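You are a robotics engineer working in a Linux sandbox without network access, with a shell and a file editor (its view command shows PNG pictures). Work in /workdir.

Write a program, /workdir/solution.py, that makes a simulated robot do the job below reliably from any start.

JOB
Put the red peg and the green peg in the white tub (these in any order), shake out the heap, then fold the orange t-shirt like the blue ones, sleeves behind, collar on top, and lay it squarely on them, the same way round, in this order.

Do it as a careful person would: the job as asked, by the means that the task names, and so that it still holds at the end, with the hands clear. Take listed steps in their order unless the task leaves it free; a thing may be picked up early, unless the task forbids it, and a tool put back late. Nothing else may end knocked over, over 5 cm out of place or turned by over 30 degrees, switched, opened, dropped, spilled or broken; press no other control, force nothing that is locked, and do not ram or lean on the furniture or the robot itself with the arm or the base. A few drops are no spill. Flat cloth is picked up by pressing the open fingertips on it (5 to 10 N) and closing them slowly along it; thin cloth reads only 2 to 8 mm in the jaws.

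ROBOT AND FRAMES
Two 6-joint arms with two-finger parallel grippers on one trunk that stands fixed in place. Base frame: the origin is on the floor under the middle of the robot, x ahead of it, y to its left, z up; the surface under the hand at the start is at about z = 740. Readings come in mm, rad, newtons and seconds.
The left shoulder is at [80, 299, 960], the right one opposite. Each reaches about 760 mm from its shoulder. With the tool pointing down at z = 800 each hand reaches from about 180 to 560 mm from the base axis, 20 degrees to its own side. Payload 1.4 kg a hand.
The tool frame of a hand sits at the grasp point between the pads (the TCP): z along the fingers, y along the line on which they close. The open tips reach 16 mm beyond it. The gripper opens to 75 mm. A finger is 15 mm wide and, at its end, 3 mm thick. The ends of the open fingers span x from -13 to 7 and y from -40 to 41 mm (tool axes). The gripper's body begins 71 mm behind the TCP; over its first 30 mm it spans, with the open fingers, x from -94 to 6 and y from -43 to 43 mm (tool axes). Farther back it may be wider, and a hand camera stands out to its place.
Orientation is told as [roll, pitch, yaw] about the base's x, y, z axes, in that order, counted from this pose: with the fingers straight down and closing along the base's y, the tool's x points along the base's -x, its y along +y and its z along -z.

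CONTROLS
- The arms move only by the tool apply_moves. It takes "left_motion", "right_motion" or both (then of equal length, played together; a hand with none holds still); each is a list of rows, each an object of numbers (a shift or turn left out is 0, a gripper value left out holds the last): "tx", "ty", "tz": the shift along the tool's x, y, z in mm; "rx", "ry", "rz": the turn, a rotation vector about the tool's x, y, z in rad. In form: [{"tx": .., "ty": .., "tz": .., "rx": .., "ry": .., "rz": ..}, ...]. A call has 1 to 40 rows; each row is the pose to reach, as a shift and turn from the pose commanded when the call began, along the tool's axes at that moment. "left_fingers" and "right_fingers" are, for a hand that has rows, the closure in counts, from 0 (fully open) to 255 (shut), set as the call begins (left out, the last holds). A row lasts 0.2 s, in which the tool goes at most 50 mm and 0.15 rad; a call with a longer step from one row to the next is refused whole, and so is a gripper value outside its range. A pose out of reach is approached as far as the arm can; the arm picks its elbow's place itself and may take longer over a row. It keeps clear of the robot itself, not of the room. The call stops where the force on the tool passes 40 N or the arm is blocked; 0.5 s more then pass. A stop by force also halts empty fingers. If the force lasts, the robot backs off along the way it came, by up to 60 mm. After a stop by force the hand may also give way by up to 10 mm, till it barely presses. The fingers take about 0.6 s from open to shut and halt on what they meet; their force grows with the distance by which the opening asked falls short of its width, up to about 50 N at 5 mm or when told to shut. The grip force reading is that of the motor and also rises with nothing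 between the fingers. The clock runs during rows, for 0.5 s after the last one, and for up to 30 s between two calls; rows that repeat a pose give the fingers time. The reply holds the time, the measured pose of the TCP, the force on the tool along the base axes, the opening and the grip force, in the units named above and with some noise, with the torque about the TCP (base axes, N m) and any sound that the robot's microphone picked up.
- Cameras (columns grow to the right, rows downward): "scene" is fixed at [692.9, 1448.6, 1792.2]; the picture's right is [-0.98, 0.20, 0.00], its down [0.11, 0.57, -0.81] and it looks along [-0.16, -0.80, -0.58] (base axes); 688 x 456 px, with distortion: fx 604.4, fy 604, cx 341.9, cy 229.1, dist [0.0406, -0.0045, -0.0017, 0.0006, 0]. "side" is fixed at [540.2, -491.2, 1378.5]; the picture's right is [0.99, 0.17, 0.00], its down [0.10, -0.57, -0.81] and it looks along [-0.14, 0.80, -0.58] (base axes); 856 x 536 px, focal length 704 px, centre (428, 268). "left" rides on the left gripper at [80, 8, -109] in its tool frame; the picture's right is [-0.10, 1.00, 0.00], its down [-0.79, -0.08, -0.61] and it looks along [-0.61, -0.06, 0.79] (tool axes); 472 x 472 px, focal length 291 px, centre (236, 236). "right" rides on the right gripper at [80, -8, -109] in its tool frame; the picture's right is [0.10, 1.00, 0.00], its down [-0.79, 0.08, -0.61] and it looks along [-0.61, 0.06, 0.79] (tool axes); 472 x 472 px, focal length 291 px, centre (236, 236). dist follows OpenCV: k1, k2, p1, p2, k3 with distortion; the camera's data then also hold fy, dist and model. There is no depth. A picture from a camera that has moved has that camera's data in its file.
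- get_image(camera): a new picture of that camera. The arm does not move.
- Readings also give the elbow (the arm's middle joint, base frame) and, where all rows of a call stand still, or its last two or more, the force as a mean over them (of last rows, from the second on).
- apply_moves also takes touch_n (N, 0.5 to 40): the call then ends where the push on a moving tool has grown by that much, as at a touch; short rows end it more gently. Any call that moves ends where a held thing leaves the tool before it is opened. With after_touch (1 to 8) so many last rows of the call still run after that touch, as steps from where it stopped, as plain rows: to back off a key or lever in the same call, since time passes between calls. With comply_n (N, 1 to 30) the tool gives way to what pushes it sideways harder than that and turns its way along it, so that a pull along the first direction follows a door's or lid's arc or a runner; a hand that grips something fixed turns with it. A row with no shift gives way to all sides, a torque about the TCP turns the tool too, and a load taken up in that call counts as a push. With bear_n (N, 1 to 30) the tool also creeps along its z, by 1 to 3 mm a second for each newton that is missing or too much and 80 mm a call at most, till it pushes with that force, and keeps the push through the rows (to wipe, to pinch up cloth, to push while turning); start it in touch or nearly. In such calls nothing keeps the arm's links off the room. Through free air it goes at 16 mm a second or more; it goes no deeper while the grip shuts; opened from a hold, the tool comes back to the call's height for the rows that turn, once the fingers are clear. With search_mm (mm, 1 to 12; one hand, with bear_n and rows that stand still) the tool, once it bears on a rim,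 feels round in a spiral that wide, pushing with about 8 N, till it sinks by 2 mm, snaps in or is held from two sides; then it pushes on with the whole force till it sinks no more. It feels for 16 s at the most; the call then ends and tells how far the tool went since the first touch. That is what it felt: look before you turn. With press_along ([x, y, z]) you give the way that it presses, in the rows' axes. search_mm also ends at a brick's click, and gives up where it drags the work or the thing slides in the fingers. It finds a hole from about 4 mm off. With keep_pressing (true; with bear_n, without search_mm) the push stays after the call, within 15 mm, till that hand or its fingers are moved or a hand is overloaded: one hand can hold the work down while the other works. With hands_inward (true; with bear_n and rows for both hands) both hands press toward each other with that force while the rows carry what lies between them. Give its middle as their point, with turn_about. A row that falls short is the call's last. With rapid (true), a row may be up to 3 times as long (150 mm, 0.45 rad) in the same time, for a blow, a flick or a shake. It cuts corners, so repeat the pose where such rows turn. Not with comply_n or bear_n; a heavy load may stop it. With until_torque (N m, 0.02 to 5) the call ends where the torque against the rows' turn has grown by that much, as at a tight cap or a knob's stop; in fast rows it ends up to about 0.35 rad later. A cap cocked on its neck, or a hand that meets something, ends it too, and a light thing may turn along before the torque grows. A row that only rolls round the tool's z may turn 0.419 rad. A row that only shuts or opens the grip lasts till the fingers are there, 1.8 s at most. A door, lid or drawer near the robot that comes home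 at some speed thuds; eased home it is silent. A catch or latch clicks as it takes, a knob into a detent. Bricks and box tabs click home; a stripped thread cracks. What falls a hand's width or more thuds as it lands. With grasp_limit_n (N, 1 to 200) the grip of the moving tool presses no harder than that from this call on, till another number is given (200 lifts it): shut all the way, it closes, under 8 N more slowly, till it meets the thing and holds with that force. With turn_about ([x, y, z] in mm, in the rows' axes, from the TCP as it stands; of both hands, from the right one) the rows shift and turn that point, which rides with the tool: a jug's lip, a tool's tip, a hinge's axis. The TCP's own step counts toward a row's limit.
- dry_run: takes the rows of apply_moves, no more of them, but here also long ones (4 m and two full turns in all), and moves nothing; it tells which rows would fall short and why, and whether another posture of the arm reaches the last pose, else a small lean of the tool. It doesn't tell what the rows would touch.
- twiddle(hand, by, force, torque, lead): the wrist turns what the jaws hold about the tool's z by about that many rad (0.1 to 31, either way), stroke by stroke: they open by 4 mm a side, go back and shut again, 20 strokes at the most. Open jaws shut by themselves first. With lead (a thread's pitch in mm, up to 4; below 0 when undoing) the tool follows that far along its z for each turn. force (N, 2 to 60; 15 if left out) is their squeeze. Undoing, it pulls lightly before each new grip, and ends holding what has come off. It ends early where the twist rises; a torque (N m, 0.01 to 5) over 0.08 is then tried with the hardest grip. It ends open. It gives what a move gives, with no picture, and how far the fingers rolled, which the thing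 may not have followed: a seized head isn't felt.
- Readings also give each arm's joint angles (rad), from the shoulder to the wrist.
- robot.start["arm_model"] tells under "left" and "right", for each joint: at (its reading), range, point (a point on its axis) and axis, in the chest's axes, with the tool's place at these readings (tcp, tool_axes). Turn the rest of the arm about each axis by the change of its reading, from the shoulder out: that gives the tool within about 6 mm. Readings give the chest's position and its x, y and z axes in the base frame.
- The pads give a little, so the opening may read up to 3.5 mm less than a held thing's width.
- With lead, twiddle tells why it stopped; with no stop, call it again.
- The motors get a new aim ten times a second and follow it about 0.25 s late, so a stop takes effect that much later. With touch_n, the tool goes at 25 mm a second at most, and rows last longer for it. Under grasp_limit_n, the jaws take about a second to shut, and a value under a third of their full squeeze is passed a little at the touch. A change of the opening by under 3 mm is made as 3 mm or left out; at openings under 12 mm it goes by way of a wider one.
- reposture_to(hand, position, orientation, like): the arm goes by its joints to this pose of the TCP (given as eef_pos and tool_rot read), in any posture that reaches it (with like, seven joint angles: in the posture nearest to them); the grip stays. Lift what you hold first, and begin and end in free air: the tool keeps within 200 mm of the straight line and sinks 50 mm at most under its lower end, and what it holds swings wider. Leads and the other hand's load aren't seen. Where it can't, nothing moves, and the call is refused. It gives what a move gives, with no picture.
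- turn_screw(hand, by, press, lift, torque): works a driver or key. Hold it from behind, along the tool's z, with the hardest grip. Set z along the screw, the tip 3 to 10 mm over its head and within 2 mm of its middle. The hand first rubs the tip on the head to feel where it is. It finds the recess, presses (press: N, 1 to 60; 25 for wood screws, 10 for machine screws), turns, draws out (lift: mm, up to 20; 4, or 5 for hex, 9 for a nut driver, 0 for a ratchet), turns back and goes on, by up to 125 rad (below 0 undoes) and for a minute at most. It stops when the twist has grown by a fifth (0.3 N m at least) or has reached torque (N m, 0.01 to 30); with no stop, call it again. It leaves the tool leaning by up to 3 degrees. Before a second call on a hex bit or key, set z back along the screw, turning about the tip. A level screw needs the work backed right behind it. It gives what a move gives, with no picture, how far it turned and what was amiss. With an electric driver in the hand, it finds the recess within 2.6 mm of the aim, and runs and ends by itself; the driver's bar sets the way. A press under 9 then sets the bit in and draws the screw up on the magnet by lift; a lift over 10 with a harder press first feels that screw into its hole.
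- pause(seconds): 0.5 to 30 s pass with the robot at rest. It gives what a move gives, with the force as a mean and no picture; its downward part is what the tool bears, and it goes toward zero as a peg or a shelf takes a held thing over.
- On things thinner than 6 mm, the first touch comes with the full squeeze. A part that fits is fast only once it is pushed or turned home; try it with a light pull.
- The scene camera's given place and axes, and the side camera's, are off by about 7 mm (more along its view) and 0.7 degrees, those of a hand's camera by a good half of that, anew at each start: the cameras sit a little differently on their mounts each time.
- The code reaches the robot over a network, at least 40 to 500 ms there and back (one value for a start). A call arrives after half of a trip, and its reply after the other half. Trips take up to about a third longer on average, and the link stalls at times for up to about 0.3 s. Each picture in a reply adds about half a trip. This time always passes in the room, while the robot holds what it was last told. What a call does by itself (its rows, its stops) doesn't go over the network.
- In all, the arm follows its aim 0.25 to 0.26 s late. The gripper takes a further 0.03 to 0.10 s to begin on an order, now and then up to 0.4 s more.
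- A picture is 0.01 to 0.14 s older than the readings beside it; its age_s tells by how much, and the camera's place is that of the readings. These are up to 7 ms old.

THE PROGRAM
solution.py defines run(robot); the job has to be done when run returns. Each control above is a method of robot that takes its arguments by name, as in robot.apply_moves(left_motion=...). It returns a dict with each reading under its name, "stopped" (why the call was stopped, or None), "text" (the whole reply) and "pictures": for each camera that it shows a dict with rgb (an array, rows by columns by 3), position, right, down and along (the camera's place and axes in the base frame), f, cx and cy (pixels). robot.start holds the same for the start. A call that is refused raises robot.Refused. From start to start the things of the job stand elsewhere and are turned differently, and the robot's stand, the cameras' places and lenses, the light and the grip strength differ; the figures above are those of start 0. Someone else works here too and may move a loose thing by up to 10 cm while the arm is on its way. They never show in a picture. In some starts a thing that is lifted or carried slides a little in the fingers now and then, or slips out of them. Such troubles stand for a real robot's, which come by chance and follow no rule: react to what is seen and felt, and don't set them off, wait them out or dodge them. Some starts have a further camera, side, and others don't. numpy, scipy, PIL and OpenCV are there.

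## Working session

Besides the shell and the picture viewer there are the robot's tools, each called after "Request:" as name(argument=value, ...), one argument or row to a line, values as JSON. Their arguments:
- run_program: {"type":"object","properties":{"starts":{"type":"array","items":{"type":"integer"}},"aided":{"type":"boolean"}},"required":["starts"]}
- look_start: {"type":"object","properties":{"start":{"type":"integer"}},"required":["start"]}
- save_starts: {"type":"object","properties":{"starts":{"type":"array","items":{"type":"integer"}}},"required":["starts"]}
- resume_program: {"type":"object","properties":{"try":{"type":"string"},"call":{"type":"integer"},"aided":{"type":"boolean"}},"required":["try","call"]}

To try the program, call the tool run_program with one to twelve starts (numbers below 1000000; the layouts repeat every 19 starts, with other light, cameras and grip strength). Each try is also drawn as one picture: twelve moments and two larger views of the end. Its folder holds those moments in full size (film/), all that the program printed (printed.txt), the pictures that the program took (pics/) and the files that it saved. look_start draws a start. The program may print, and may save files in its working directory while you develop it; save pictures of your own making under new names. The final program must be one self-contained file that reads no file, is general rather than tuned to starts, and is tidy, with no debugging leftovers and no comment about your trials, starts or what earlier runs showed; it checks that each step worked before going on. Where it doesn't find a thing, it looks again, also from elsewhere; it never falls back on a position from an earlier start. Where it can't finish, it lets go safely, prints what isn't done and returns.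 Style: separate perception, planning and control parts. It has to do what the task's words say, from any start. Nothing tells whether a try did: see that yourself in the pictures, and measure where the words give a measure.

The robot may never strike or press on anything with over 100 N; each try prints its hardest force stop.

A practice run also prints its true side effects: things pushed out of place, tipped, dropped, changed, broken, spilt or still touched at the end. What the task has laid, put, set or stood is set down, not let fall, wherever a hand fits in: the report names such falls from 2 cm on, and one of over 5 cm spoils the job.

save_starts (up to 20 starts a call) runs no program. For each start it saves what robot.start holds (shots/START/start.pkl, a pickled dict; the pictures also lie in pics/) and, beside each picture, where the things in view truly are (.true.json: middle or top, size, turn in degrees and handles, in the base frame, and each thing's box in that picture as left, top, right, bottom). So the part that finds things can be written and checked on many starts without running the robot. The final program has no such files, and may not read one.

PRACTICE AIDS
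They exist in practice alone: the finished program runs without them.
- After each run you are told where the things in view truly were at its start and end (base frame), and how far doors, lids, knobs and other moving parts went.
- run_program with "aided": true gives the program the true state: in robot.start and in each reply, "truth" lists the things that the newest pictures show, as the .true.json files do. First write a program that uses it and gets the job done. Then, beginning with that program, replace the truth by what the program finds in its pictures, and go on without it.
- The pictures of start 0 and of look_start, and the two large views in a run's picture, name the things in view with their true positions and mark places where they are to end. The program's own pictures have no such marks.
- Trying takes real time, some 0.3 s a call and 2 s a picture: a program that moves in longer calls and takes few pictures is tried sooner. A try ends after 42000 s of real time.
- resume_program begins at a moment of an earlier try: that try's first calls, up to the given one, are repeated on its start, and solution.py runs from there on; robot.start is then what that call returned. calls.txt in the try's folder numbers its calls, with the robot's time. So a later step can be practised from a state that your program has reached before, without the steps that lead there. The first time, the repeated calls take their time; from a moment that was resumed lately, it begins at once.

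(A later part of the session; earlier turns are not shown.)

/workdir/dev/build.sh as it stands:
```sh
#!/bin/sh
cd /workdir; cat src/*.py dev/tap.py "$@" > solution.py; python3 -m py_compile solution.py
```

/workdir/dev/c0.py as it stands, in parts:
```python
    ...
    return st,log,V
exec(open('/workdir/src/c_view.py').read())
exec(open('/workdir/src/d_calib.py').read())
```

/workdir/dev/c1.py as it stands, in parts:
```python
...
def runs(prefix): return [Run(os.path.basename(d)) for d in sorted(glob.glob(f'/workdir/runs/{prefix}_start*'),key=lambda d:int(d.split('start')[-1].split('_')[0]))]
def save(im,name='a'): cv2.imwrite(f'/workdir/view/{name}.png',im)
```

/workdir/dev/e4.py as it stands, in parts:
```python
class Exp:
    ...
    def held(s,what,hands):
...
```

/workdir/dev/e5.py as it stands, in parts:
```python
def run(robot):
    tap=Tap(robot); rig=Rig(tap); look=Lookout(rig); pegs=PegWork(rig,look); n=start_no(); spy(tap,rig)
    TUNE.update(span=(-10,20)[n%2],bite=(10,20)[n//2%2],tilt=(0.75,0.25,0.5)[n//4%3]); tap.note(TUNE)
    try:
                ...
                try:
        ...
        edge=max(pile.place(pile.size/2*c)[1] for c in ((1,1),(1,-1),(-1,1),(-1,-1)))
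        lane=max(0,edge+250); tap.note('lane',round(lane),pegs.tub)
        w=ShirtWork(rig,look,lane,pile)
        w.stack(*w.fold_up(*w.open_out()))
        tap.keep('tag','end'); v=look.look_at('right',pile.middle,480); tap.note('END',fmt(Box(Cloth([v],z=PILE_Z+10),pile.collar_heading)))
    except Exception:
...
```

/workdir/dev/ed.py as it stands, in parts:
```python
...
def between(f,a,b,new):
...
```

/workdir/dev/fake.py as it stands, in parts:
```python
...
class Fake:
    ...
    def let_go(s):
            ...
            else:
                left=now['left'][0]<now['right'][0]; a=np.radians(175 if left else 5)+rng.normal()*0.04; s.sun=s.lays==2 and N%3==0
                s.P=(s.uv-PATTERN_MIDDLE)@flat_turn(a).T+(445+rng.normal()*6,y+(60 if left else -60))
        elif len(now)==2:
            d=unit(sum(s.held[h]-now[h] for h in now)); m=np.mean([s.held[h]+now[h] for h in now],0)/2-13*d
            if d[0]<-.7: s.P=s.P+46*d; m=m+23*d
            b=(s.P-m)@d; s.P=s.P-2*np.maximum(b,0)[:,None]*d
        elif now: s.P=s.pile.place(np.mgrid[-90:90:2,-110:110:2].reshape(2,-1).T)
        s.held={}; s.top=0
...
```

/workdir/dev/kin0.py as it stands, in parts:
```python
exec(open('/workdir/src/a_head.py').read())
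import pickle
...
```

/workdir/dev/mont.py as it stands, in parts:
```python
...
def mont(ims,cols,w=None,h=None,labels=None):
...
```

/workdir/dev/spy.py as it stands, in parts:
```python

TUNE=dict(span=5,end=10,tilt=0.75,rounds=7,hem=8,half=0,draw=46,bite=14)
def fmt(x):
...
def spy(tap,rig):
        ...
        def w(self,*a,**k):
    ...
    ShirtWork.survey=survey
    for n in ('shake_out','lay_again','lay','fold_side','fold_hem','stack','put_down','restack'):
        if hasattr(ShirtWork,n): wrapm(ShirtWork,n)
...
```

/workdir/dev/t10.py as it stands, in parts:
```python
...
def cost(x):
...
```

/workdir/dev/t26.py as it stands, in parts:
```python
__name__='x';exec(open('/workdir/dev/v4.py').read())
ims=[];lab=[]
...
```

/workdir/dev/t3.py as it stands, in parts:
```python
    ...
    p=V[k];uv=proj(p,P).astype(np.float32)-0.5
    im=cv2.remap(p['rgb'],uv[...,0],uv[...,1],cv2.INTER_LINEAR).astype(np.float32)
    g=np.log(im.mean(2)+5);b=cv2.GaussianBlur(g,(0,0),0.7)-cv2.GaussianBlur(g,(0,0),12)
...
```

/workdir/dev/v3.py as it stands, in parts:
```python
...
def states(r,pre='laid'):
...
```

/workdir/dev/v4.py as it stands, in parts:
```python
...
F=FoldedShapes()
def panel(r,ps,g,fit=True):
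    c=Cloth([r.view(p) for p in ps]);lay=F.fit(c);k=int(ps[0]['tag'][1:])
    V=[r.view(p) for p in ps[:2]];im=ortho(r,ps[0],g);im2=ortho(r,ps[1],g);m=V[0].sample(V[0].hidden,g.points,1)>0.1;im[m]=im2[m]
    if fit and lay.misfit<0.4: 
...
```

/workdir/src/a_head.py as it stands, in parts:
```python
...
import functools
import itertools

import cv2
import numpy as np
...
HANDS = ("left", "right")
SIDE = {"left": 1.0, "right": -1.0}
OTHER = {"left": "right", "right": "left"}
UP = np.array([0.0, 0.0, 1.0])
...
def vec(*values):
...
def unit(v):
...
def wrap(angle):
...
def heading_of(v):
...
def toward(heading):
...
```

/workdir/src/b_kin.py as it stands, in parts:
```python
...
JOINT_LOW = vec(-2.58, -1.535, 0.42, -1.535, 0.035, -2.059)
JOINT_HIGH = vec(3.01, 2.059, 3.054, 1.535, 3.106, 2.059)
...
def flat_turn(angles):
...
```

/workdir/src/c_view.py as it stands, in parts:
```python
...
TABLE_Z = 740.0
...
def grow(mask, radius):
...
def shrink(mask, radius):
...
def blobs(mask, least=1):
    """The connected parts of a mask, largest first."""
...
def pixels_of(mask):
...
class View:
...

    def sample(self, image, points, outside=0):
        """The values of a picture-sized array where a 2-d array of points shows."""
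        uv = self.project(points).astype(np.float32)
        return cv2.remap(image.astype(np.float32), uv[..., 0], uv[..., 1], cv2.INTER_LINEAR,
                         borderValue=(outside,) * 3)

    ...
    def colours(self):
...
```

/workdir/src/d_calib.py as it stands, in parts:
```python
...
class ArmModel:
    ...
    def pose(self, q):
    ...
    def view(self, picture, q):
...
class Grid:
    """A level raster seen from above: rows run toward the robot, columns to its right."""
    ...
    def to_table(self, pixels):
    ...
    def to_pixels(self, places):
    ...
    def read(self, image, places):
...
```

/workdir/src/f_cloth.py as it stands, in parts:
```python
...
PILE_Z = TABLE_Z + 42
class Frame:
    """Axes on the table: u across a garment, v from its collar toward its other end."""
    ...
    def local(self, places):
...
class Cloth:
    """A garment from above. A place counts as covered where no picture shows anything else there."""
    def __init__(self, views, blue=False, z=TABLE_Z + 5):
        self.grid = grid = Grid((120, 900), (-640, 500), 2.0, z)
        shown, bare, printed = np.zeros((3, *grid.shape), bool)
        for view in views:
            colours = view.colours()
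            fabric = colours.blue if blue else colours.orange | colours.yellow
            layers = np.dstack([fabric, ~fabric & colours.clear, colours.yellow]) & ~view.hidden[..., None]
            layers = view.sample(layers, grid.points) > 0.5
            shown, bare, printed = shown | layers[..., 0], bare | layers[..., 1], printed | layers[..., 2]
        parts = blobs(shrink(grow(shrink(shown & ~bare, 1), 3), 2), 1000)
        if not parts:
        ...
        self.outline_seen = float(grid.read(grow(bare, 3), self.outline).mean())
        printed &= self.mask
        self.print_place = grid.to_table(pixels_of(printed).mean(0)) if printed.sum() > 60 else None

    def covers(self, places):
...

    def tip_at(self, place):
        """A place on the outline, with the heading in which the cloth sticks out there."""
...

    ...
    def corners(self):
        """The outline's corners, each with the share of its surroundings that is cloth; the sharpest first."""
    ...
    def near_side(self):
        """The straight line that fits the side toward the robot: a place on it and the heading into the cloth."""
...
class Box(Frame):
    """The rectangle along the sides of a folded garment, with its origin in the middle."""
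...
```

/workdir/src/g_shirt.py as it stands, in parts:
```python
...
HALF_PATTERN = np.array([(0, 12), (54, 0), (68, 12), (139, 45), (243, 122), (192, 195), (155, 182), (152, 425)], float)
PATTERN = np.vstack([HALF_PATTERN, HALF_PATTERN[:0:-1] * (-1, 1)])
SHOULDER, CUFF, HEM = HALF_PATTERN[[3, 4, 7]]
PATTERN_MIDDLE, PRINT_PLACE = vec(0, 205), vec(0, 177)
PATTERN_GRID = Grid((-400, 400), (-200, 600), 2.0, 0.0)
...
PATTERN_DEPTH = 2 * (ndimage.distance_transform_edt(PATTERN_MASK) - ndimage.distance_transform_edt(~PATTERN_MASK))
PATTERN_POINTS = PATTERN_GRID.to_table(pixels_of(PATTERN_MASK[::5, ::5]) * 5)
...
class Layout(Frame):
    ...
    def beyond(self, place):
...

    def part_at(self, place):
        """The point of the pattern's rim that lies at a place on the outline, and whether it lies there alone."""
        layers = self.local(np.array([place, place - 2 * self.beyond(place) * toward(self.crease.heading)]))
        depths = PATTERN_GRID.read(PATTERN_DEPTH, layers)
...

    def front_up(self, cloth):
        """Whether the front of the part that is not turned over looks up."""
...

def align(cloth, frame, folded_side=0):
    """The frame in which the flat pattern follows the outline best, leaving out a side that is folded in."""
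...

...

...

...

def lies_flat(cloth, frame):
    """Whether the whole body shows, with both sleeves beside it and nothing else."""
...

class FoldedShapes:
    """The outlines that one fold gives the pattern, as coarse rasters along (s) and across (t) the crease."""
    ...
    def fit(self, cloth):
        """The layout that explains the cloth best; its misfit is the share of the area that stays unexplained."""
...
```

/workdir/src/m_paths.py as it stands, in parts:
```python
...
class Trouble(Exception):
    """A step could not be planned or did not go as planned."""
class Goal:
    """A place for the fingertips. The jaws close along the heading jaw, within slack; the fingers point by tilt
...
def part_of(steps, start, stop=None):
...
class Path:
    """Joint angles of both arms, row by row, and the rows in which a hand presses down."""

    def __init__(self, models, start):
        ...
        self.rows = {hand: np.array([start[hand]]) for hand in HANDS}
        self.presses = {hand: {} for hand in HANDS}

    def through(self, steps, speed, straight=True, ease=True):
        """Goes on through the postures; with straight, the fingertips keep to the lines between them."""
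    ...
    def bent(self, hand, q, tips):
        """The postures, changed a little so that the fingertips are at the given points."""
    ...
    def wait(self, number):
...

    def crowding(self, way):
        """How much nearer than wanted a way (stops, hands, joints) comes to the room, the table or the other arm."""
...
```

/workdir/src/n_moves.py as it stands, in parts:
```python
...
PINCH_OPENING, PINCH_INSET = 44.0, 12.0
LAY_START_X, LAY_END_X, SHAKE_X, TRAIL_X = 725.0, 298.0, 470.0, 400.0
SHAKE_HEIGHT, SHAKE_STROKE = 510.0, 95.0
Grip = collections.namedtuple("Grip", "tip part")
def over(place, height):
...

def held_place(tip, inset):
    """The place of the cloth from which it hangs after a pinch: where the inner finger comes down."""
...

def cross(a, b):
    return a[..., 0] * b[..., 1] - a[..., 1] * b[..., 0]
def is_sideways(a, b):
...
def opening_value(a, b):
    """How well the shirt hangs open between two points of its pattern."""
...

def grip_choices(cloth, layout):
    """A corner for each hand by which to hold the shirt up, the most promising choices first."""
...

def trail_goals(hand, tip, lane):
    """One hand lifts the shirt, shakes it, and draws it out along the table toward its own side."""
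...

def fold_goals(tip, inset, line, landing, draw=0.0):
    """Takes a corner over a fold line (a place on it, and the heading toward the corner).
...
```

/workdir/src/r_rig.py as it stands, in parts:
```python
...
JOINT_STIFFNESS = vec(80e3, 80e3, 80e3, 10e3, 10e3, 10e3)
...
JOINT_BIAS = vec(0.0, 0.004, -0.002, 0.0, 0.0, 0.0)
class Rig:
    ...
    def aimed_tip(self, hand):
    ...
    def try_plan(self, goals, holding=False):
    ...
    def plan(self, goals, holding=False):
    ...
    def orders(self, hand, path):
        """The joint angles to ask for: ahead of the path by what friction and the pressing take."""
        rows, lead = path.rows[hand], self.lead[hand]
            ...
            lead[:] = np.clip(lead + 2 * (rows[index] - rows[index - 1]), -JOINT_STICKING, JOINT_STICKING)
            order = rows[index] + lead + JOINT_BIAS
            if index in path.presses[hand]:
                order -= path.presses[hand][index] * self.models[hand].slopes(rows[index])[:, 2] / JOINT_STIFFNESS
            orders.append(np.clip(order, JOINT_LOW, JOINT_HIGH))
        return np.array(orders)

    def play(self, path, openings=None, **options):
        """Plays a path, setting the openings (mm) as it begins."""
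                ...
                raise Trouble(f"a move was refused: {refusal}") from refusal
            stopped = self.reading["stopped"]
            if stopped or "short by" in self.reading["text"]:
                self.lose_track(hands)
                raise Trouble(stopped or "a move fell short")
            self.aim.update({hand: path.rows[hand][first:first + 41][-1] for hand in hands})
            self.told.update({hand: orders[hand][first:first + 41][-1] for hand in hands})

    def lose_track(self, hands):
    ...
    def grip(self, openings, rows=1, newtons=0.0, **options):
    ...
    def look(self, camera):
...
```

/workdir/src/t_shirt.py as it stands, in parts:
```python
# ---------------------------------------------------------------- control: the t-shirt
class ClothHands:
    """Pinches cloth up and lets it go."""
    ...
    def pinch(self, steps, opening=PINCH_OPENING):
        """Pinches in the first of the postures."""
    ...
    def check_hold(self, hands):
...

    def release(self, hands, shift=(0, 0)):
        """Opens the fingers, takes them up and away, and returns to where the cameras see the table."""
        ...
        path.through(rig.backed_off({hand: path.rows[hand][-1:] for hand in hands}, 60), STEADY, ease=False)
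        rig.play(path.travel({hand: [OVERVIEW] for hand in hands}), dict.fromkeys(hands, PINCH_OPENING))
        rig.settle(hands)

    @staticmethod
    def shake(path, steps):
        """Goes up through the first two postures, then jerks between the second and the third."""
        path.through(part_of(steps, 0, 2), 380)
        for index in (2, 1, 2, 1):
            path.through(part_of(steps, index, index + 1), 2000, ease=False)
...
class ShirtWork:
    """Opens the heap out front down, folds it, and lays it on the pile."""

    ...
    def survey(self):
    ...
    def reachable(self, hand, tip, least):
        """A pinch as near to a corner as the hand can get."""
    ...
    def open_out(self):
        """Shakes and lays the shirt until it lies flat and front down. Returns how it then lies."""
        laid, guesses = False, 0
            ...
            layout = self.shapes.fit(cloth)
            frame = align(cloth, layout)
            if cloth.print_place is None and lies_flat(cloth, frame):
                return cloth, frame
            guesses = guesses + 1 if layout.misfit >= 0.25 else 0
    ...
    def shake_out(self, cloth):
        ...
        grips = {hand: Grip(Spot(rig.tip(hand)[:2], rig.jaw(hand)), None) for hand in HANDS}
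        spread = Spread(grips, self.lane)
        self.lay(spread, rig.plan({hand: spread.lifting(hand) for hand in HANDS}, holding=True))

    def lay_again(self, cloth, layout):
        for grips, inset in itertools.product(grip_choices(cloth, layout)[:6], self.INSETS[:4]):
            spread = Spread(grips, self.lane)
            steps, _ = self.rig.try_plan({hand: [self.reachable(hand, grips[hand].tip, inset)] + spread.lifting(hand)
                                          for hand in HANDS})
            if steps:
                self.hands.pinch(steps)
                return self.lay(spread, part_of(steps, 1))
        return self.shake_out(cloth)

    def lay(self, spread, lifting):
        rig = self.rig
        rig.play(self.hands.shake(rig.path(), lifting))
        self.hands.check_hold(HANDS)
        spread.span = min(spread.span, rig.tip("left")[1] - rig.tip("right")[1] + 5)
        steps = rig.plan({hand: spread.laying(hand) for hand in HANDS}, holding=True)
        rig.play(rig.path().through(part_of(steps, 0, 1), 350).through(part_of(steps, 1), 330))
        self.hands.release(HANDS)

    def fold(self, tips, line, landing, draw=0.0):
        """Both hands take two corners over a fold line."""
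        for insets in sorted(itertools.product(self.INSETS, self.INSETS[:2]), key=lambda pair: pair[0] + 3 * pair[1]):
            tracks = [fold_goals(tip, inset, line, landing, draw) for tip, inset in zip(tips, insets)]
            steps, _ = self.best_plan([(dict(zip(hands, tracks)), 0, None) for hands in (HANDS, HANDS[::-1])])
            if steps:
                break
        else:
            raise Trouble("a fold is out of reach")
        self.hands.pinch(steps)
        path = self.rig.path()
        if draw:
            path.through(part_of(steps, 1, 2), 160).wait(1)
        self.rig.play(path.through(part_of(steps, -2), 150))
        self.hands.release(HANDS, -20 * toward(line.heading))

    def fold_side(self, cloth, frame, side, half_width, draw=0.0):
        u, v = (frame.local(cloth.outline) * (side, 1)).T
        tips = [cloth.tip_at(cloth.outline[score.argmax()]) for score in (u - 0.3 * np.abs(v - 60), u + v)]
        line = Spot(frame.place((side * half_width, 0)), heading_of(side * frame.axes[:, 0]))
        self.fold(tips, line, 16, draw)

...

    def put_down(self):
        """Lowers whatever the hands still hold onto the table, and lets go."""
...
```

View /workdir/view/a.png

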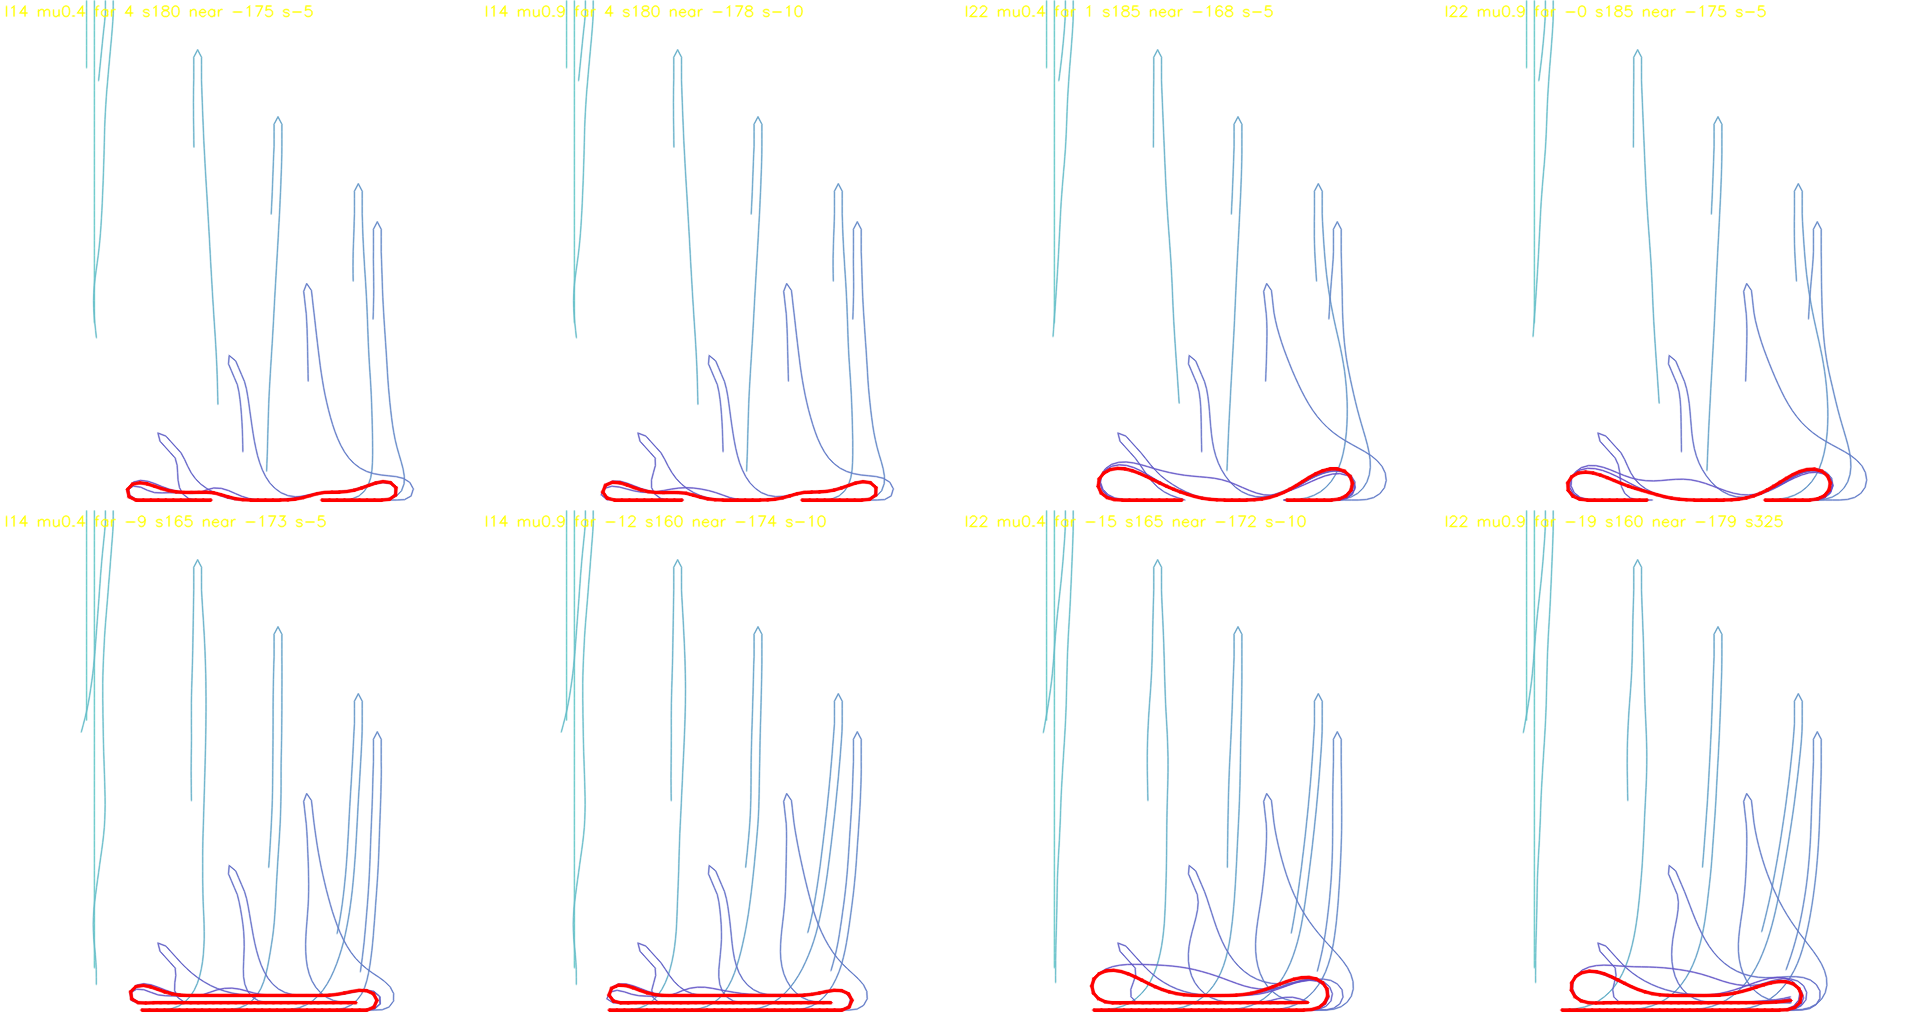

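```bash
cd /workdir && cp -r src /workdir/dev/src_v1 && cat > /tmp/p.py <<'E'
import sys;sys.path.insert(0,'dev');from ed import *
sub('src/f_cloth.py','''        shown, bare, printed = np.zeros((3, *grid.shape), bool)
''','''        marks = np.zeros((*grid.shape, 4), bool)
''','''            layers = np.dstack([fabric, ~fabric & colours.clear, colours.yellow]) & ~view.hidden[..., None]
            layers = view.sample(layers, grid.points) > 0.5
            shown, bare, printed = shown | layers[..., 0], bare | layers[..., 1], printed | layers[..., 2]
''','''            foreign = ~fabric & (colours.rg < -0.04) & (colours.light > 45)
            layers = np.dstack([fabric, ~fabric & colours.clear, colours.yellow, foreign])
            marks |= view.sample(layers & ~view.hidden[..., None], grid.points) > 0.5
        shown, bare, printed, foreign = np.moveaxis(marks, -1, 0)
''','''        printed &= self.mask
        self.print_place = grid.to_table(pixels_of(printed).mean(0)) if printed.sum() > 60 else None
''','''        prints = blobs(grow(printed & shrink(self.mask, 2), 4), 250)
        self.print_place = grid.to_table(pixels_of(prints[0] & printed).mean(0)) if prints else None
        self.near_things = grow(shrink(foreign & ~self.mask, 2), 22)
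''','''    def tip_at(self, place):''','''    def is_clear(self, place):
        """Whether a pinch there keeps off other things."""
        return self.grid.read(self.near_things, [place])[0] < 0.5

    def extent(self, frame, u):
        """Where the cloth begins and ends along a line of the frame."""
        across, along = frame.local(self.places).T
        along = along[np.abs(across - u) < 6]
        return (along.min(), along.max()) if len(along) else (0.0, 0.0)

    def tip_at(self, place):''')
sub('src/c_view.py','''    def sample(self, image, points, outside=0):''','''    def sample(self, image, points):''','''cv2.INTER_LINEAR,
                         borderValue=(outside,) * 3)''','cv2.INTER_LINEAR)')
sub('dev/v4.py','V[0].sample(V[0].hidden,g.points,1)>0.1','V[0].sample(~V[0].hidden,g.points)<0.9')
sub('src/g_shirt.py','SHOULDER, CUFF, HEM = HALF_PATTERN[[3, 4, 7]]','CUFF, HEM, SLEEVE_TOP = HALF_PATTERN[4], HALF_PATTERN[7], vec(182, 77)',
'''    def part_at(self, place):''','''    def mirrored(self, place):
        return place - 2 * self.beyond(place) * toward(self.crease.heading)

    def place_folded(self, uv):
        place = self.place(uv)
        return place if self.beyond(place) > 0 else self.mirrored(place)

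    def part_at(self, place):''','np.array([place, place - 2 * self.beyond(place) * toward(self.crease.heading)])','np.array([place, self.mirrored(place)])')
between('src/g_shirt.py','def align(','class FoldedShapes','''def near_side(frame):
    """The sign of u on the side toward the robot."""
    return -1 if frame.axes[0, 0] > 0 else 1


def align(cloth, frame):
    """The frame in which the flat pattern follows the outline and the print best, leaving out the near sleeve."""
    u, v = frame.local(cloth.outline[::3]).T
    outline = cloth.outline[::3][(near_side(frame) * u < 110) | (v > 260)]

    def misses(change):
        rim = PATTERN_GRID.read(PATTERN_DEPTH, moved(change).local(outline))
        return np.r_[rim, [moved(change).local(cloth.print_place)[0]] * 30]

    def moved(change):
        angle = frame.angle + change[2] / 200
        return Frame(frame.place(PATTERN_MIDDLE) + change[:2] - flat_turn(angle) @ PATTERN_MIDDLE, angle)

    change = np.zeros(3)
    for scale in np.linspace(25, 5, 20):
        miss = misses(change)
        trust = 1 / np.sqrt(1 + (miss / scale) ** 2)
        slopes = np.stack([misses(change + step) - misses(change - step) for step in 2 * np.eye(3)], 1) / 4
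        change -= np.linalg.lstsq(slopes * trust[:, None], miss * trust, rcond=None)[0]
    return moved(change)


def open_frame(cloth, layout):
    """The shirt's frame if it lies open and front up, with one side toward the robot."""
    if cloth.print_place is None or layout.misfit > 0.3:
        return None
    frame = align(cloth, layout)
    body = PATTERN_POINTS[np.abs(PATTERN_POINTS[:, 0]) < 125]
    top, bottom = cloth.extent(frame, 85 * near_side(frame))
    stray = PATTERN_GRID.read(PATTERN_DEPTH, frame.local(cloth.places)) < -20
    checks = (abs(frame.axes[0, 0]) > 0.7, cloth.covers(frame.place(body)).mean() > 0.88, stray.mean() < 0.04,
              np.linalg.norm((frame.local(cloth.print_place) - PRINT_PLACE) / (10, 30)) < 1, 365 < bottom - top < 425)
    return frame if all(checks) else None


''')
sub('src/m_paths.py','''    """Joint angles of both arms, row by row, and the rows in which a hand presses down."""''','''    """Joint angles of both arms, row by row, and the rows in which the hands press down or pull apart."""''',
'''        self.presses = {hand: {} for hand in HANDS}
''','''        self.presses = {hand: {} for hand in HANDS}
        self.pulls = {0: 0.0}
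''','''    def crowding(self, way):''','''    def pull(self, newtons):
        """The hands pull apart with this force by the present row."""
        self.pulls[len(self.rows["left"]) - 1] = newtons
        return self

    def force(self, hand, index):
        here, there = (self.models[name].pose(self.rows[name][index])[0] for name in (hand, OTHER[hand]))
        pull = np.interp(index, list(self.pulls), list(self.pulls.values()))
        return pull * unit(here - there) - self.presses[hand].get(index, 0.0) * UP

    def crowding(self, way):''')
sub('src/r_rig.py','''            order = rows[index] + lead + JOINT_BIAS
            if index in path.presses[hand]:
                order -= path.presses[hand][index] * self.models[hand].slopes(rows[index])[:, 2] / JOINT_STIFFNESS
            orders.append(np.clip(order, JOINT_LOW, JOINT_HIGH))
''','''            give = self.models[hand].slopes(rows[index]) @ path.force(hand, index) / JOINT_STIFFNESS
            orders.append(np.clip(rows[index] + lead + JOINT_BIAS + give, JOINT_LOW + 0.012, JOINT_HIGH - 0.012))
''','what friction and the pressing take','what friction and its forces take',
'''            stopped = self.reading["stopped"]
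            if stopped or "short by" in self.reading["text"]:
                self.lose_track(hands)
                raise Trouble(stopped or "a move fell short")
''','''            stopped = self.reading["stopped"]
            shortfalls = [float(mm) for mm in re.findall(r"short by ([\\d.]+) mm", self.reading["text"])]
            if stopped or max(shortfalls, default=0) > 30:
                self.lose_track(hands)
                raise Trouble(stopped or "a move fell short")
            self.unsure.update(hands if shortfalls else ())
''')
sub('src/a_head.py','import itertools\n','import itertools\nimport re\n')
between('src/n_moves.py','def held_place(','def cross(','')
between('src/n_moves.py','def grip_choices(','def trail_goals(','''def holds_on(cloth, layout):
    """Places on the outline by which to take the shirt, each with a cost."""
    holds = cloth.corners()[:8]
    for side in (1, -1) if layout.misfit < 0.25 else ():
        distances = np.linalg.norm(cloth.outline - layout.place_folded(SLEEVE_TOP * (side, 1)), axis=1)
        if distances.min() < 18:
            holds.append((cloth.tip_at(cloth.outline[distances.argmin()]), 0.27))
    return [(tip, cost) for tip, cost in holds if cloth.is_clear(tip.middle)]


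def grip_choices(cloth, layout):
    """A hold for each hand by which to lift the shirt, the most promising choices first."""
    ranked = []
    for (a, cost_a), (b, cost_b) in itertools.permutations(holds_on(cloth, layout), 2):
        apart = a.middle - b.middle
        if np.linalg.norm(apart) < 130 or unit(apart)[1] < -0.4:
            continue
        if layout.misfit < 0.25:
            (part_a, alone_a), (part_b, alone_b) = layout.part_at(a.middle), layout.part_at(b.middle)
            value = opening_value(part_a, part_b) + 0.25 * (int(alone_a) + int(alone_b)) - 0.8 * (cost_a + cost_b)
            keeps_face = cross(part_b - part_a, PATTERN_MIDDLE - part_a) > 0
            value += 0.2 * (layout.front_up(cloth) == keeps_face) + (a.middle[0] + b.middle[0]) / 8000
        else:
            part_a = part_b = None
            far = max(layout.beyond(a.middle), layout.beyond(b.middle))
            value = (np.linalg.norm(apart) + 1.5 * far) / 500 - 2 * (cost_a + cost_b)
        ranked.append((value + 0.05 * unit(apart)[1], {"left": Grip(a, part_a), "right": Grip(b, part_b)}))
    return [grips for _, grips in sorted(ranked, key=lambda entry: -entry[0])]


class Spread:
    """The shirt is held up between both hands, shaken, and drawn onto the table toward the robot."""

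    def __init__(self, grips, lane):
        self.tips = {hand: grip.tip for hand, grip in grips.items()}
        left, right = (grips[hand].part for hand in HANDS)
        self.span, self.centre, self.leads = 455.0, lane, dict.fromkeys(HANDS, 0.0)
        if left is not None:
            self.span = np.linalg.norm(left - right) - 40
            self.centre -= (PATTERN_MIDDLE - (left + right) / 2) @ unit(left - right)
        if left is not None and is_sideways(left, right):
            self.leads = {hand: np.clip(SIDE[hand] * (abs(left[0]) - abs(right[0])), 0, 56) for hand in HANDS}
            self.span = abs(left[1] - right[1]) - 25
            self.centre = lane - (PATTERN_MIDDLE - (left + right) / 2)[1] * np.sign(left[1] - right[1])
        swing = wrap(np.pi / 2 - heading_of(self.tips["left"].middle - self.tips["right"].middle))
        self.jaws = {hand: np.pi * round((tip.heading + swing) / np.pi) for hand, tip in self.tips.items()}

    def goal(self, hand, x, height, sway):
        return Goal(over((x, self.centre + SIDE[hand] * self.span / 2), height), self.jaws[hand], 1.6, sway=sway)

    def lifting(self, hand):
        """Half way up, the top and the bottom of the shake."""
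        tip = self.tips[hand]
        top, low = (self.goal(hand, SHAKE_X, SHAKE_HEIGHT + self.leads[hand] - dip, 0.75) for dip in (0, SHAKE_STROKE))
        place = 0.6 * tip.middle + 0.4 * top.point[:2]
        return [Goal(over(place, 220), 0.6 * tip.heading + 0.4 * top.jaw, 1.6, sway=0.5), top, low]

    def laying(self, hand):
        lead = self.leads[hand]
        return [self.goal(hand, LAY_START_X, 410 + lead, 1.5), self.goal(hand, 540, 220 + lead, 0.5),
                self.goal(hand, 395 - 0.4 * lead, 80 + 0.7 * lead, 0.25), self.goal(hand, LAY_END_X - lead, 20, 0.5)]


''')
between('src/n_moves.py','def fold_goals(',None,'''def tuck_goals(cloth, frame, width, lane):
    """Both hands lift the shirt by the ends of its near fold line, so that the near sleeve hangs behind.

    They lay the far sleeve down going outward, and the body over it coming back."""
    u = near_side(frame) * (width / 2 + 3)
    top, bottom = cloth.extent(frame, u)
    ends = sorted(frame.place([(u, top + 15), (u, bottom - 14)]), key=lambda place: -place[1])
    span, goals = np.linalg.norm(ends[0] - ends[1]), {}
    back = 2 * (width - 170) + TUNE["back"]
    track = [(-200, 335, 0), (-150, 300, 0), (0, 175, 0), (-35, 145, 0), (-100, 80, 0.4), (-150 - back, 22, TUNE["lay"])]
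    for hand, end in zip(HANDS, ends):
        y = lane + SIDE[hand] * span / 2
        goals[hand] = [Goal(over(end, 1), heading_of(-u * frame.axes[:, 0]), 0.2)]
        goals[hand] += [Goal(over((FAR_FOLD_X + x, y), height), 0.0, 0.2, tilt, 0.5) for x, height, tilt in track]
    return goals


def carry_goals(middle, collar_heading, pile):
    """One hand lifts the strip by its middle, which folds it, and draws it onto the pile from the collar end."""
    ahead, length, top = toward(pile.collar_heading), 200.0, PILE_Z - TABLE_Z
    jaw = collar_heading + wrap(pile.collar_heading - collar_heading)
    end = pile.middle - TUNE["end"] * ahead
    start = end + (length + TUNE["drag"]) * ahead
    return [Goal(over(middle, 1), collar_heading, 0.2),
            Goal(over(middle, length + 35), collar_heading, 0.2, sway=0.25),
            Goal(over((middle + start) / 2, top + length + 45), (collar_heading + jaw) / 2, 0.6, sway=0.5),
            Goal(over(start, top + length + 15), jaw, sway=1.25),
            Goal(over(end + 0.55 * length * ahead, top + 0.55 * length), jaw, tilt=0.25, sway=0.5),
            Goal(over(end + 0.2 * length * ahead, top + 0.2 * length + 25), jaw, tilt=0.5, sway=0.5),
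            Goal(over(end, top + 22), jaw, tilt=TUNE["tilt"], sway=0.75)]
''')
sub('src/n_moves.py','LAY_START_X, LAY_END_X, SHAKE_X, TRAIL_X = 725.0, 298.0, 470.0, 400.0','LAY_START_X, LAY_END_X, SHAKE_X, TRAIL_X, FAR_FOLD_X = 725.0, 298.0, 470.0, 400.0, 565.0')
sub('src/t_shirt.py','''        path.through(part_of(steps, 0, 2), 380)
''','''        path.through(part_of(steps, 0, 2), 380).pull(TAUT * (len(steps) == 2))
''','class ClothHands:','TAUT = 3.5\n\n\nclass ClothHands:','Opens the heap out front down','Opens the heap out','lies flat and front down','lies open and front up',
'''            frame = align(cloth, layout)
            if cloth.print_place is None and lies_flat(cloth, frame):
''','''            frame = open_frame(cloth, layout)
            if frame:
''','''        spread = Spread(grips, self.lane)
        self.lay(spread, rig.plan({hand: spread.lifting(hand) for hand in HANDS}, holding=True))
''','''        spread = Spread(grips, self.lane)
        self.lay(rig.plan({hand: spread.lifting(hand) + spread.laying(hand) for hand in HANDS}, holding=True))
''')
between('src/t_shirt.py','    def lay_again(','    def put_down(','''    def lay_again(self, cloth, layout):
        for grips, inset in itertools.product(grip_choices(cloth, layout)[:6], self.INSETS[:4]):
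            spread = Spread(grips, self.lane)
            steps, _ = self.rig.try_plan({hand: [self.reachable(hand, grips[hand].tip, inset)]
                                          + spread.lifting(hand) + spread.laying(hand) for hand in HANDS})
            if steps:
                self.hands.pinch(steps)
                return self.lay(part_of(steps, 1))
        return self.shake_out(cloth)

    def lay(self, steps):
        rig = self.rig
        rig.play(self.hands.shake(rig.path(), steps))
        self.hands.check_hold(HANDS)
        steps = self.hands.spanned(part_of(steps, 3))
        path = rig.path().pull(TAUT).through(part_of(steps, 0, 1), 350).through(part_of(steps, 1), 330)
        rig.play(path.pull(TAUT).wait(1).pull(0))
        self.hands.release(HANDS, (-12, 0))

    def tuck_sides(self, cloth, frame):
        rig = self.rig
        steps = rig.plan(tuck_goals(cloth, frame, TUNE["width"], self.lane))
        self.hands.pinch(steps, TUNE["pleat"])
        rig.play(rig.path().through(part_of(steps, 1, 2), 200).pull(TAUT))
        self.hands.check_hold(HANDS)
        rig.look("scene")
        steps = self.hands.spanned(part_of(steps, 2))
        path = rig.path().pull(TAUT).through(part_of(steps, 0, 2), 150).wait(1).pull(TAUT)
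        rig.play(path.through(part_of(steps, 2), 130).pull(TAUT / 2).wait(1).pull(0))
        self.hands.release(HANDS, (-12, 0), 24)

    def stack(self, cloth, strip):
        rig, hand = self.rig, "right"
        steps = rig.plan({hand: carry_goals(strip.place((0, TUNE["mid"])), strip.collar_heading, self.pile)})
        self.hands.pinch(steps, TUNE["bite"])
        rig.play(rig.path().through(part_of(steps, 1, 2), 130))
        rig.look("left"); rig.look("scene")
        rig.play(rig.path().through(part_of(steps, 2, 4), 200))
        rig.look("scene")
        self.hands.check_hold([hand])
        rig.play(rig.path().through(part_of(steps, 4), 130))
        self.hands.release([hand], -12 * toward(self.pile.collar_heading), 28)

''')
sub('src/t_shirt.py','def release(self, hands, shift=(0, 0)):','def release(self, hands, shift=(0, 0), opening=PINCH_OPENING):','dict.fromkeys(hands, PINCH_OPENING))','dict.fromkeys(hands, opening))',
'''    @staticmethod
    def shake(''','''    def spanned(self, steps):
        """The postures, set as much farther apart or closer together as the taut cloth has let the hands go."""
        rig = self.rig
        more = sum(SIDE[hand] * (rig.tip(hand) - rig.aimed_tip(hand))[1] for hand in HANDS) / 2
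        return {hand: np.vstack([rig.moved(hand, q, vec(0, SIDE[hand] * more, 0)) for q in rows])
                for hand, rows in steps.items()}

    @staticmethod
    def shake(''')
sub('dev/spy.py','TUNE=dict(span=5,end=10,tilt=0.75,rounds=7,hem=8,half=0,draw=46,bite=14)','TUNE=dict(end=85,drag=45,tilt=0.75,rounds=5,back=0,lay=0.8,width=170,pleat=40,mid=6,bite=44)',"'fold_side','fold_hem'","'tuck_sides'")
sub('dev/e5.py',"TUNE.update(span=(-10,20)[n%2],bite=(10,20)[n//2%2],tilt=(0.75,0.25,0.5)[n//4%3])","TUNE.update(pleat=(32,46)[n%2],bite=(40,62)[n//2%2])","lane=max(0,edge+250)","lane=np.clip(edge+255,-40,50)",
"        w.stack(*w.fold_up(*w.open_out()))\n","        cloth,frame=w.open_out(); w.tuck_sides(cloth,frame); cloth=w.survey(); w.stack(cloth,Box(cloth,frame.angle-np.pi/2))\n")
sub('dev/fake.py',"s.sun=s.lays==2 and N%3==0","s.sun=s.lays>2 or N%3==0","""            d=unit(sum(s.held[h]-now[h] for h in now)); m=np.mean([s.held[h]+now[h] for h in now],0)/2-13*d
            if d[0]<-.7: s.P=s.P+46*d; m=m+23*d
            b=(s.P-m)@d; s.P=s.P-2*np.maximum(b,0)[:,None]*d
""","""            m=np.mean(list(now.values()),0); left=s.P[s.uv[:,1]<50,1].mean()>m[1]; s.P=np.clip(s.uv-(0,222),(-85,-999),(85,999))*(-1 if left else 1)+m+(65,0)
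""")
E
python3 /tmp/p.py && dev/build.sh dev/spy.py dev/e5.py && (OMP_NUM_THREADS=1 python3 dev/fake.py 0 & OMP_NUM_THREADS=1 L=900 python3 dev/fake.py 1; wait); cat > dev/t29.py <<'E'
__name__='x';exec(open('/workdir/dev/v4.py').read())
ims=[];lab=[];g=Grid((170,770),(-290,310),1.6,745);TUNE=dict(back=0,lay=0)
for r in runs(sys.argv[1]):
    for ps in states(r,'s')[1:]:
        c=Cloth([r.view(p) for p in ps])
        if c.print_place is None or c.area<1e5: continue
        lay=F.fit(c);f=align(c,lay);ok=open_frame(c,lay);im,l=panel(r,ps,g,False)
        cv2.polylines(im,[g.to_pixels(f.place(PATTERN)).astype(np.int32)],1,(0,255,0) if ok else (255,0,0),1,cv2.LINE_AA)
        for G in tuck_goals(c,f,170,0).values(): cv2.circle(im,g.to_pixels(G[0].point).astype(int).tolist(),3,(0,0,0),-1)
        im[c.grid.read(c.near_things,g.points)>.5]//=2
        ims.append(im);lab.append(l+str(f.local(c.print_place).round()))
save(mont(ims,5,375,375,lab))
E
python3 dev/t29.py 008
```

```text
ROOM 59 -0.53555858617068
ROOM 63 -2.0150208143771806
EXC
[0 0s 0m] {'end': 85, 'drag': 45, 'tilt': 0.75, 'rounds': 5, 'back': 0, 'lay': 0.8, 'width': 170, 'pleat': 32, 'mid': 6, 'bite': 40}
[5 3s 0m] red in
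[5 3s 0m] green in
[10 8s 0m] Box([ 456. -429.] [177. 211.] 19 over 2 fill 0.99)
[10 8s 0m] lane -40 [520. 400.]
[13 12s 0m] S1 Cloth(228) 
[13 12s 0m] shake_out Cloth(228)
[15 18s 0m]   pinched ('r', [607, -112], 'jaw', 95, 'w', 4)
[19 31s 0m]   pinched ('l', [612, 65], 'jaw', 58, 'w', 4)
[19 31s 0m] lay {l,r}
[24 44s 0m] S2 Cloth(1140 sun) 
[24 44s 0m] lay_again Cloth(1140 sun) Lay([202. -31.] -92 m0.08)
[26 54s 0m]   pinched ('l', [308, -215], 'jaw', 149, 'w', 4) ('r', [615, -182], 'jaw', 137, 'w', 4)
[26 54s 0m] lay {l,r}
[31 69s 0m] S3 Cloth(1382 sun) 
[31 69s 0m] tuck_sides Cloth(1382 sun) Frame([467. 175.] 175)
[33 77s 0m]   pinched ('l', [377, 147], 'jaw', 176, 'w', 4) ('r', [350, -228], 'jaw', 176, 'w', 4)
[39 89s 0m] S4 Cloth(718 sun) 
[39 89s 0m] stack Cloth(718 sun) Box([477. -31.] [170. 422.] 89 over 2 fill 1.00)
[41 96s 0m]   pinched ('r', [477, -37], 'jaw', 90, 'w', 4)
[50 114s 0m]  line 1369, in look_at
    return self.rig.look(hand)
           ~~~~~~~~~~~~~^^^^^^
  File "/workdir/solution.py", line 1322, in look
    picture = self.robot.get_image(camera=camera)["pictures"][camera]
              ~~~~~~~~~~~~~~~~~~~~^^^^^^^^^^^^^^^
  File "/workdir/solution.py", line 1655, in call
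    try: r=fn(**kw)
           ~~^^^^^^
  File "/workdir/dev/fake.py", line 58, in get_image
    if s.sun: paint(dots(s.P[np.linalg.norm(s.uv-PRINT_PLACE,axis=1)<25]),745,(230,210,70))
                         ~~~^^^^^^^^^^^^^^^^^^^^^^^^^^^^^^^^^^^^^^^^^^^^
IndexError: boolean index did not match indexed array along axis 0; size of axis is 9900 but size of corresponding boolean axis is 35031

 6
ROOM 50 -10.464854024558633
ROOM 54 -2.205652957479735
EXC
, 6, 'w', 4)
[43 98s 0m] S5 Cloth(718 sun) 
[43 98s 0m] stack Cloth(718 sun) Box([477.  13.] [171. 422.] -89 over 2 fill 1.00)
[45 105s 0m]   pinched ('r', [477, 19], 'jaw', 90, 'w', 4)
[54 121s 0m]  line 1369, in look_at
    return self.rig.look(hand)
           ~~~~~~~~~~~~~^^^^^^
  File "/workdir/solution.py", line 1322, in look
    picture = self.robot.get_image(camera=camera)["pictures"][camera]
              ~~~~~~~~~~~~~~~~~~~~^^^^^^^^^^^^^^^
  File "/workdir/solution.py", line 1655, in call
    try: r=fn(**kw)
           ~~^^^^^^
  File "/workdir/dev/fake.py", line 58, in get_image
    if s.sun: paint(dots(s.P[np.linalg.norm(s.uv-PRINT_PLACE,axis=1)<25]),745,(230,210,70))
                         ~~~^^^^^^^^^^^^^^^^^^^^^^^^^^^^^^^^^^^^^^^^^^^^
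IndexError: boolean index did not match indexed array along axis 0; size of axis is 9900 but size of corresponding boolean axis is 35031

 7
```

View /workdir/view/a.png

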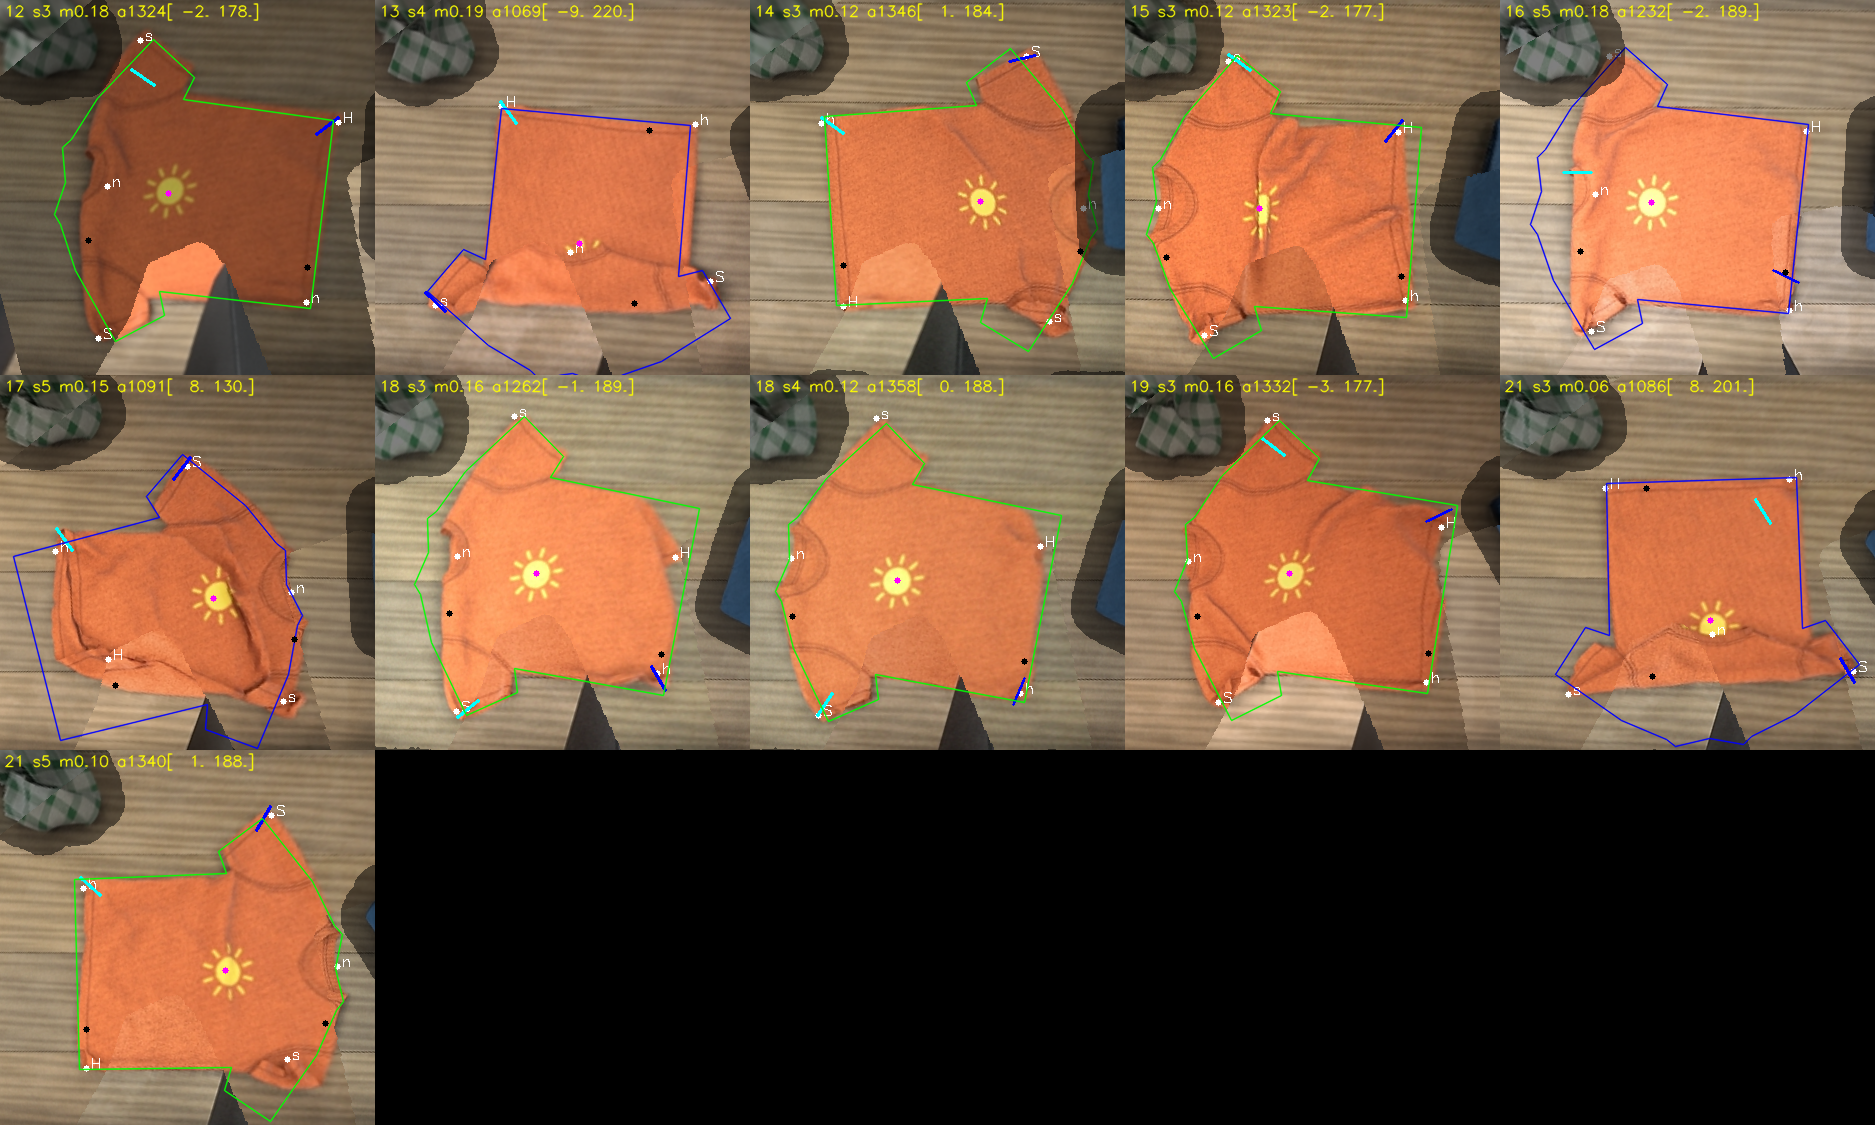

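```bash
cd /workdir && cat > /tmp/p.py <<'E'
import sys;sys.path.insert(0,'dev');from ed import *
sub('src/g_shirt.py','vec(0, 177)','vec(0, 186)','''(10, 30)) < 1, 365 < bottom - top < 425)''','''(10, 30)) < 1, 365 < bottom - top < 425,
              cloth.covers(frame.place([(-85, 36), (-50, 20), (0, 32), (50, 20), (85, 36)])).all())''')
sub('src/t_shirt.py','''        return {hand: np.vstack([rig.moved(hand, q, vec(0, SIDE[hand] * more, 0)) for q in rows])
                for hand, rows in steps.items()}''','''        return {hand: rig.path().bent(hand, q, rig.models[hand].pose(q)[0] + vec(0, SIDE[hand] * more, 0))
                for hand, q in steps.items()}''')
sub('dev/fake.py',"if s.sun: paint","if s.sun and not on: paint")
E
python3 /tmp/p.py && dev/build.sh dev/spy.py dev/e5.py && for n in 1 2 3 4 5 6; do OMP_NUM_THREADS=1 L=100 python3 dev/fake.py $n; done
```

```text
ROOM 50 -9.325360467228563
ROOM 54 -1.3477785336097217
, [477, 19], 'jaw', 90, 'w', 4)
[54 121s 0m] END Box([ 464. -336.] [179. 218.] -7 over 2 fill 0.93)
 5
ROOM 63 -2.3274275957620034
ROOM 81 -9.016066147428717
ROOM 85 -1.2731437426253525
, [477, -37], 'jaw', 90, 'w', 4)
[57 136s 0m] END Box([ 497. -422.] [179. 218.] 8 over 1 fill 0.97)
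 4
ROOM 60 -2.5651735382276115
ROOM 64 -1.718877256078656
, [477, 5], 'jaw', 90, 'w', 4)
[47 112s 0m] END Box([ 496. -373.] [179. 218.] -20 over 2 fill 0.98)
 5
ROOM 60 -2.3274275957626287
ROOM 78 -9.081386494917439
ROOM 82 -1.33991360441307
, [477, -37], 'jaw', 90, 'w', 4)
[57 134s 0m] END Box([ 506. -423.] [179. 219.] 8 over 1 fill 0.97)
 4
ROOM 55 -9.124042222637087
ROOM 59 -1.2759638212755444
ROOM 81 -2.209193882288872
[477, -21], 'jaw', 90, 'w', 4)
[57 133s 0m] END Box([ 482. -403.] [179. 218.] -22 over 1 fill 0.97)
 4
ROOM 58 -3.4455809470884464
ROOM 62 -2.4380209960158368
, [477, -5], 'jaw', 90, 'w', 4)
[50 109s 0m] END Box([ 475. -393.] [178. 219.] 29 over 2 fill 0.99)
 4
```

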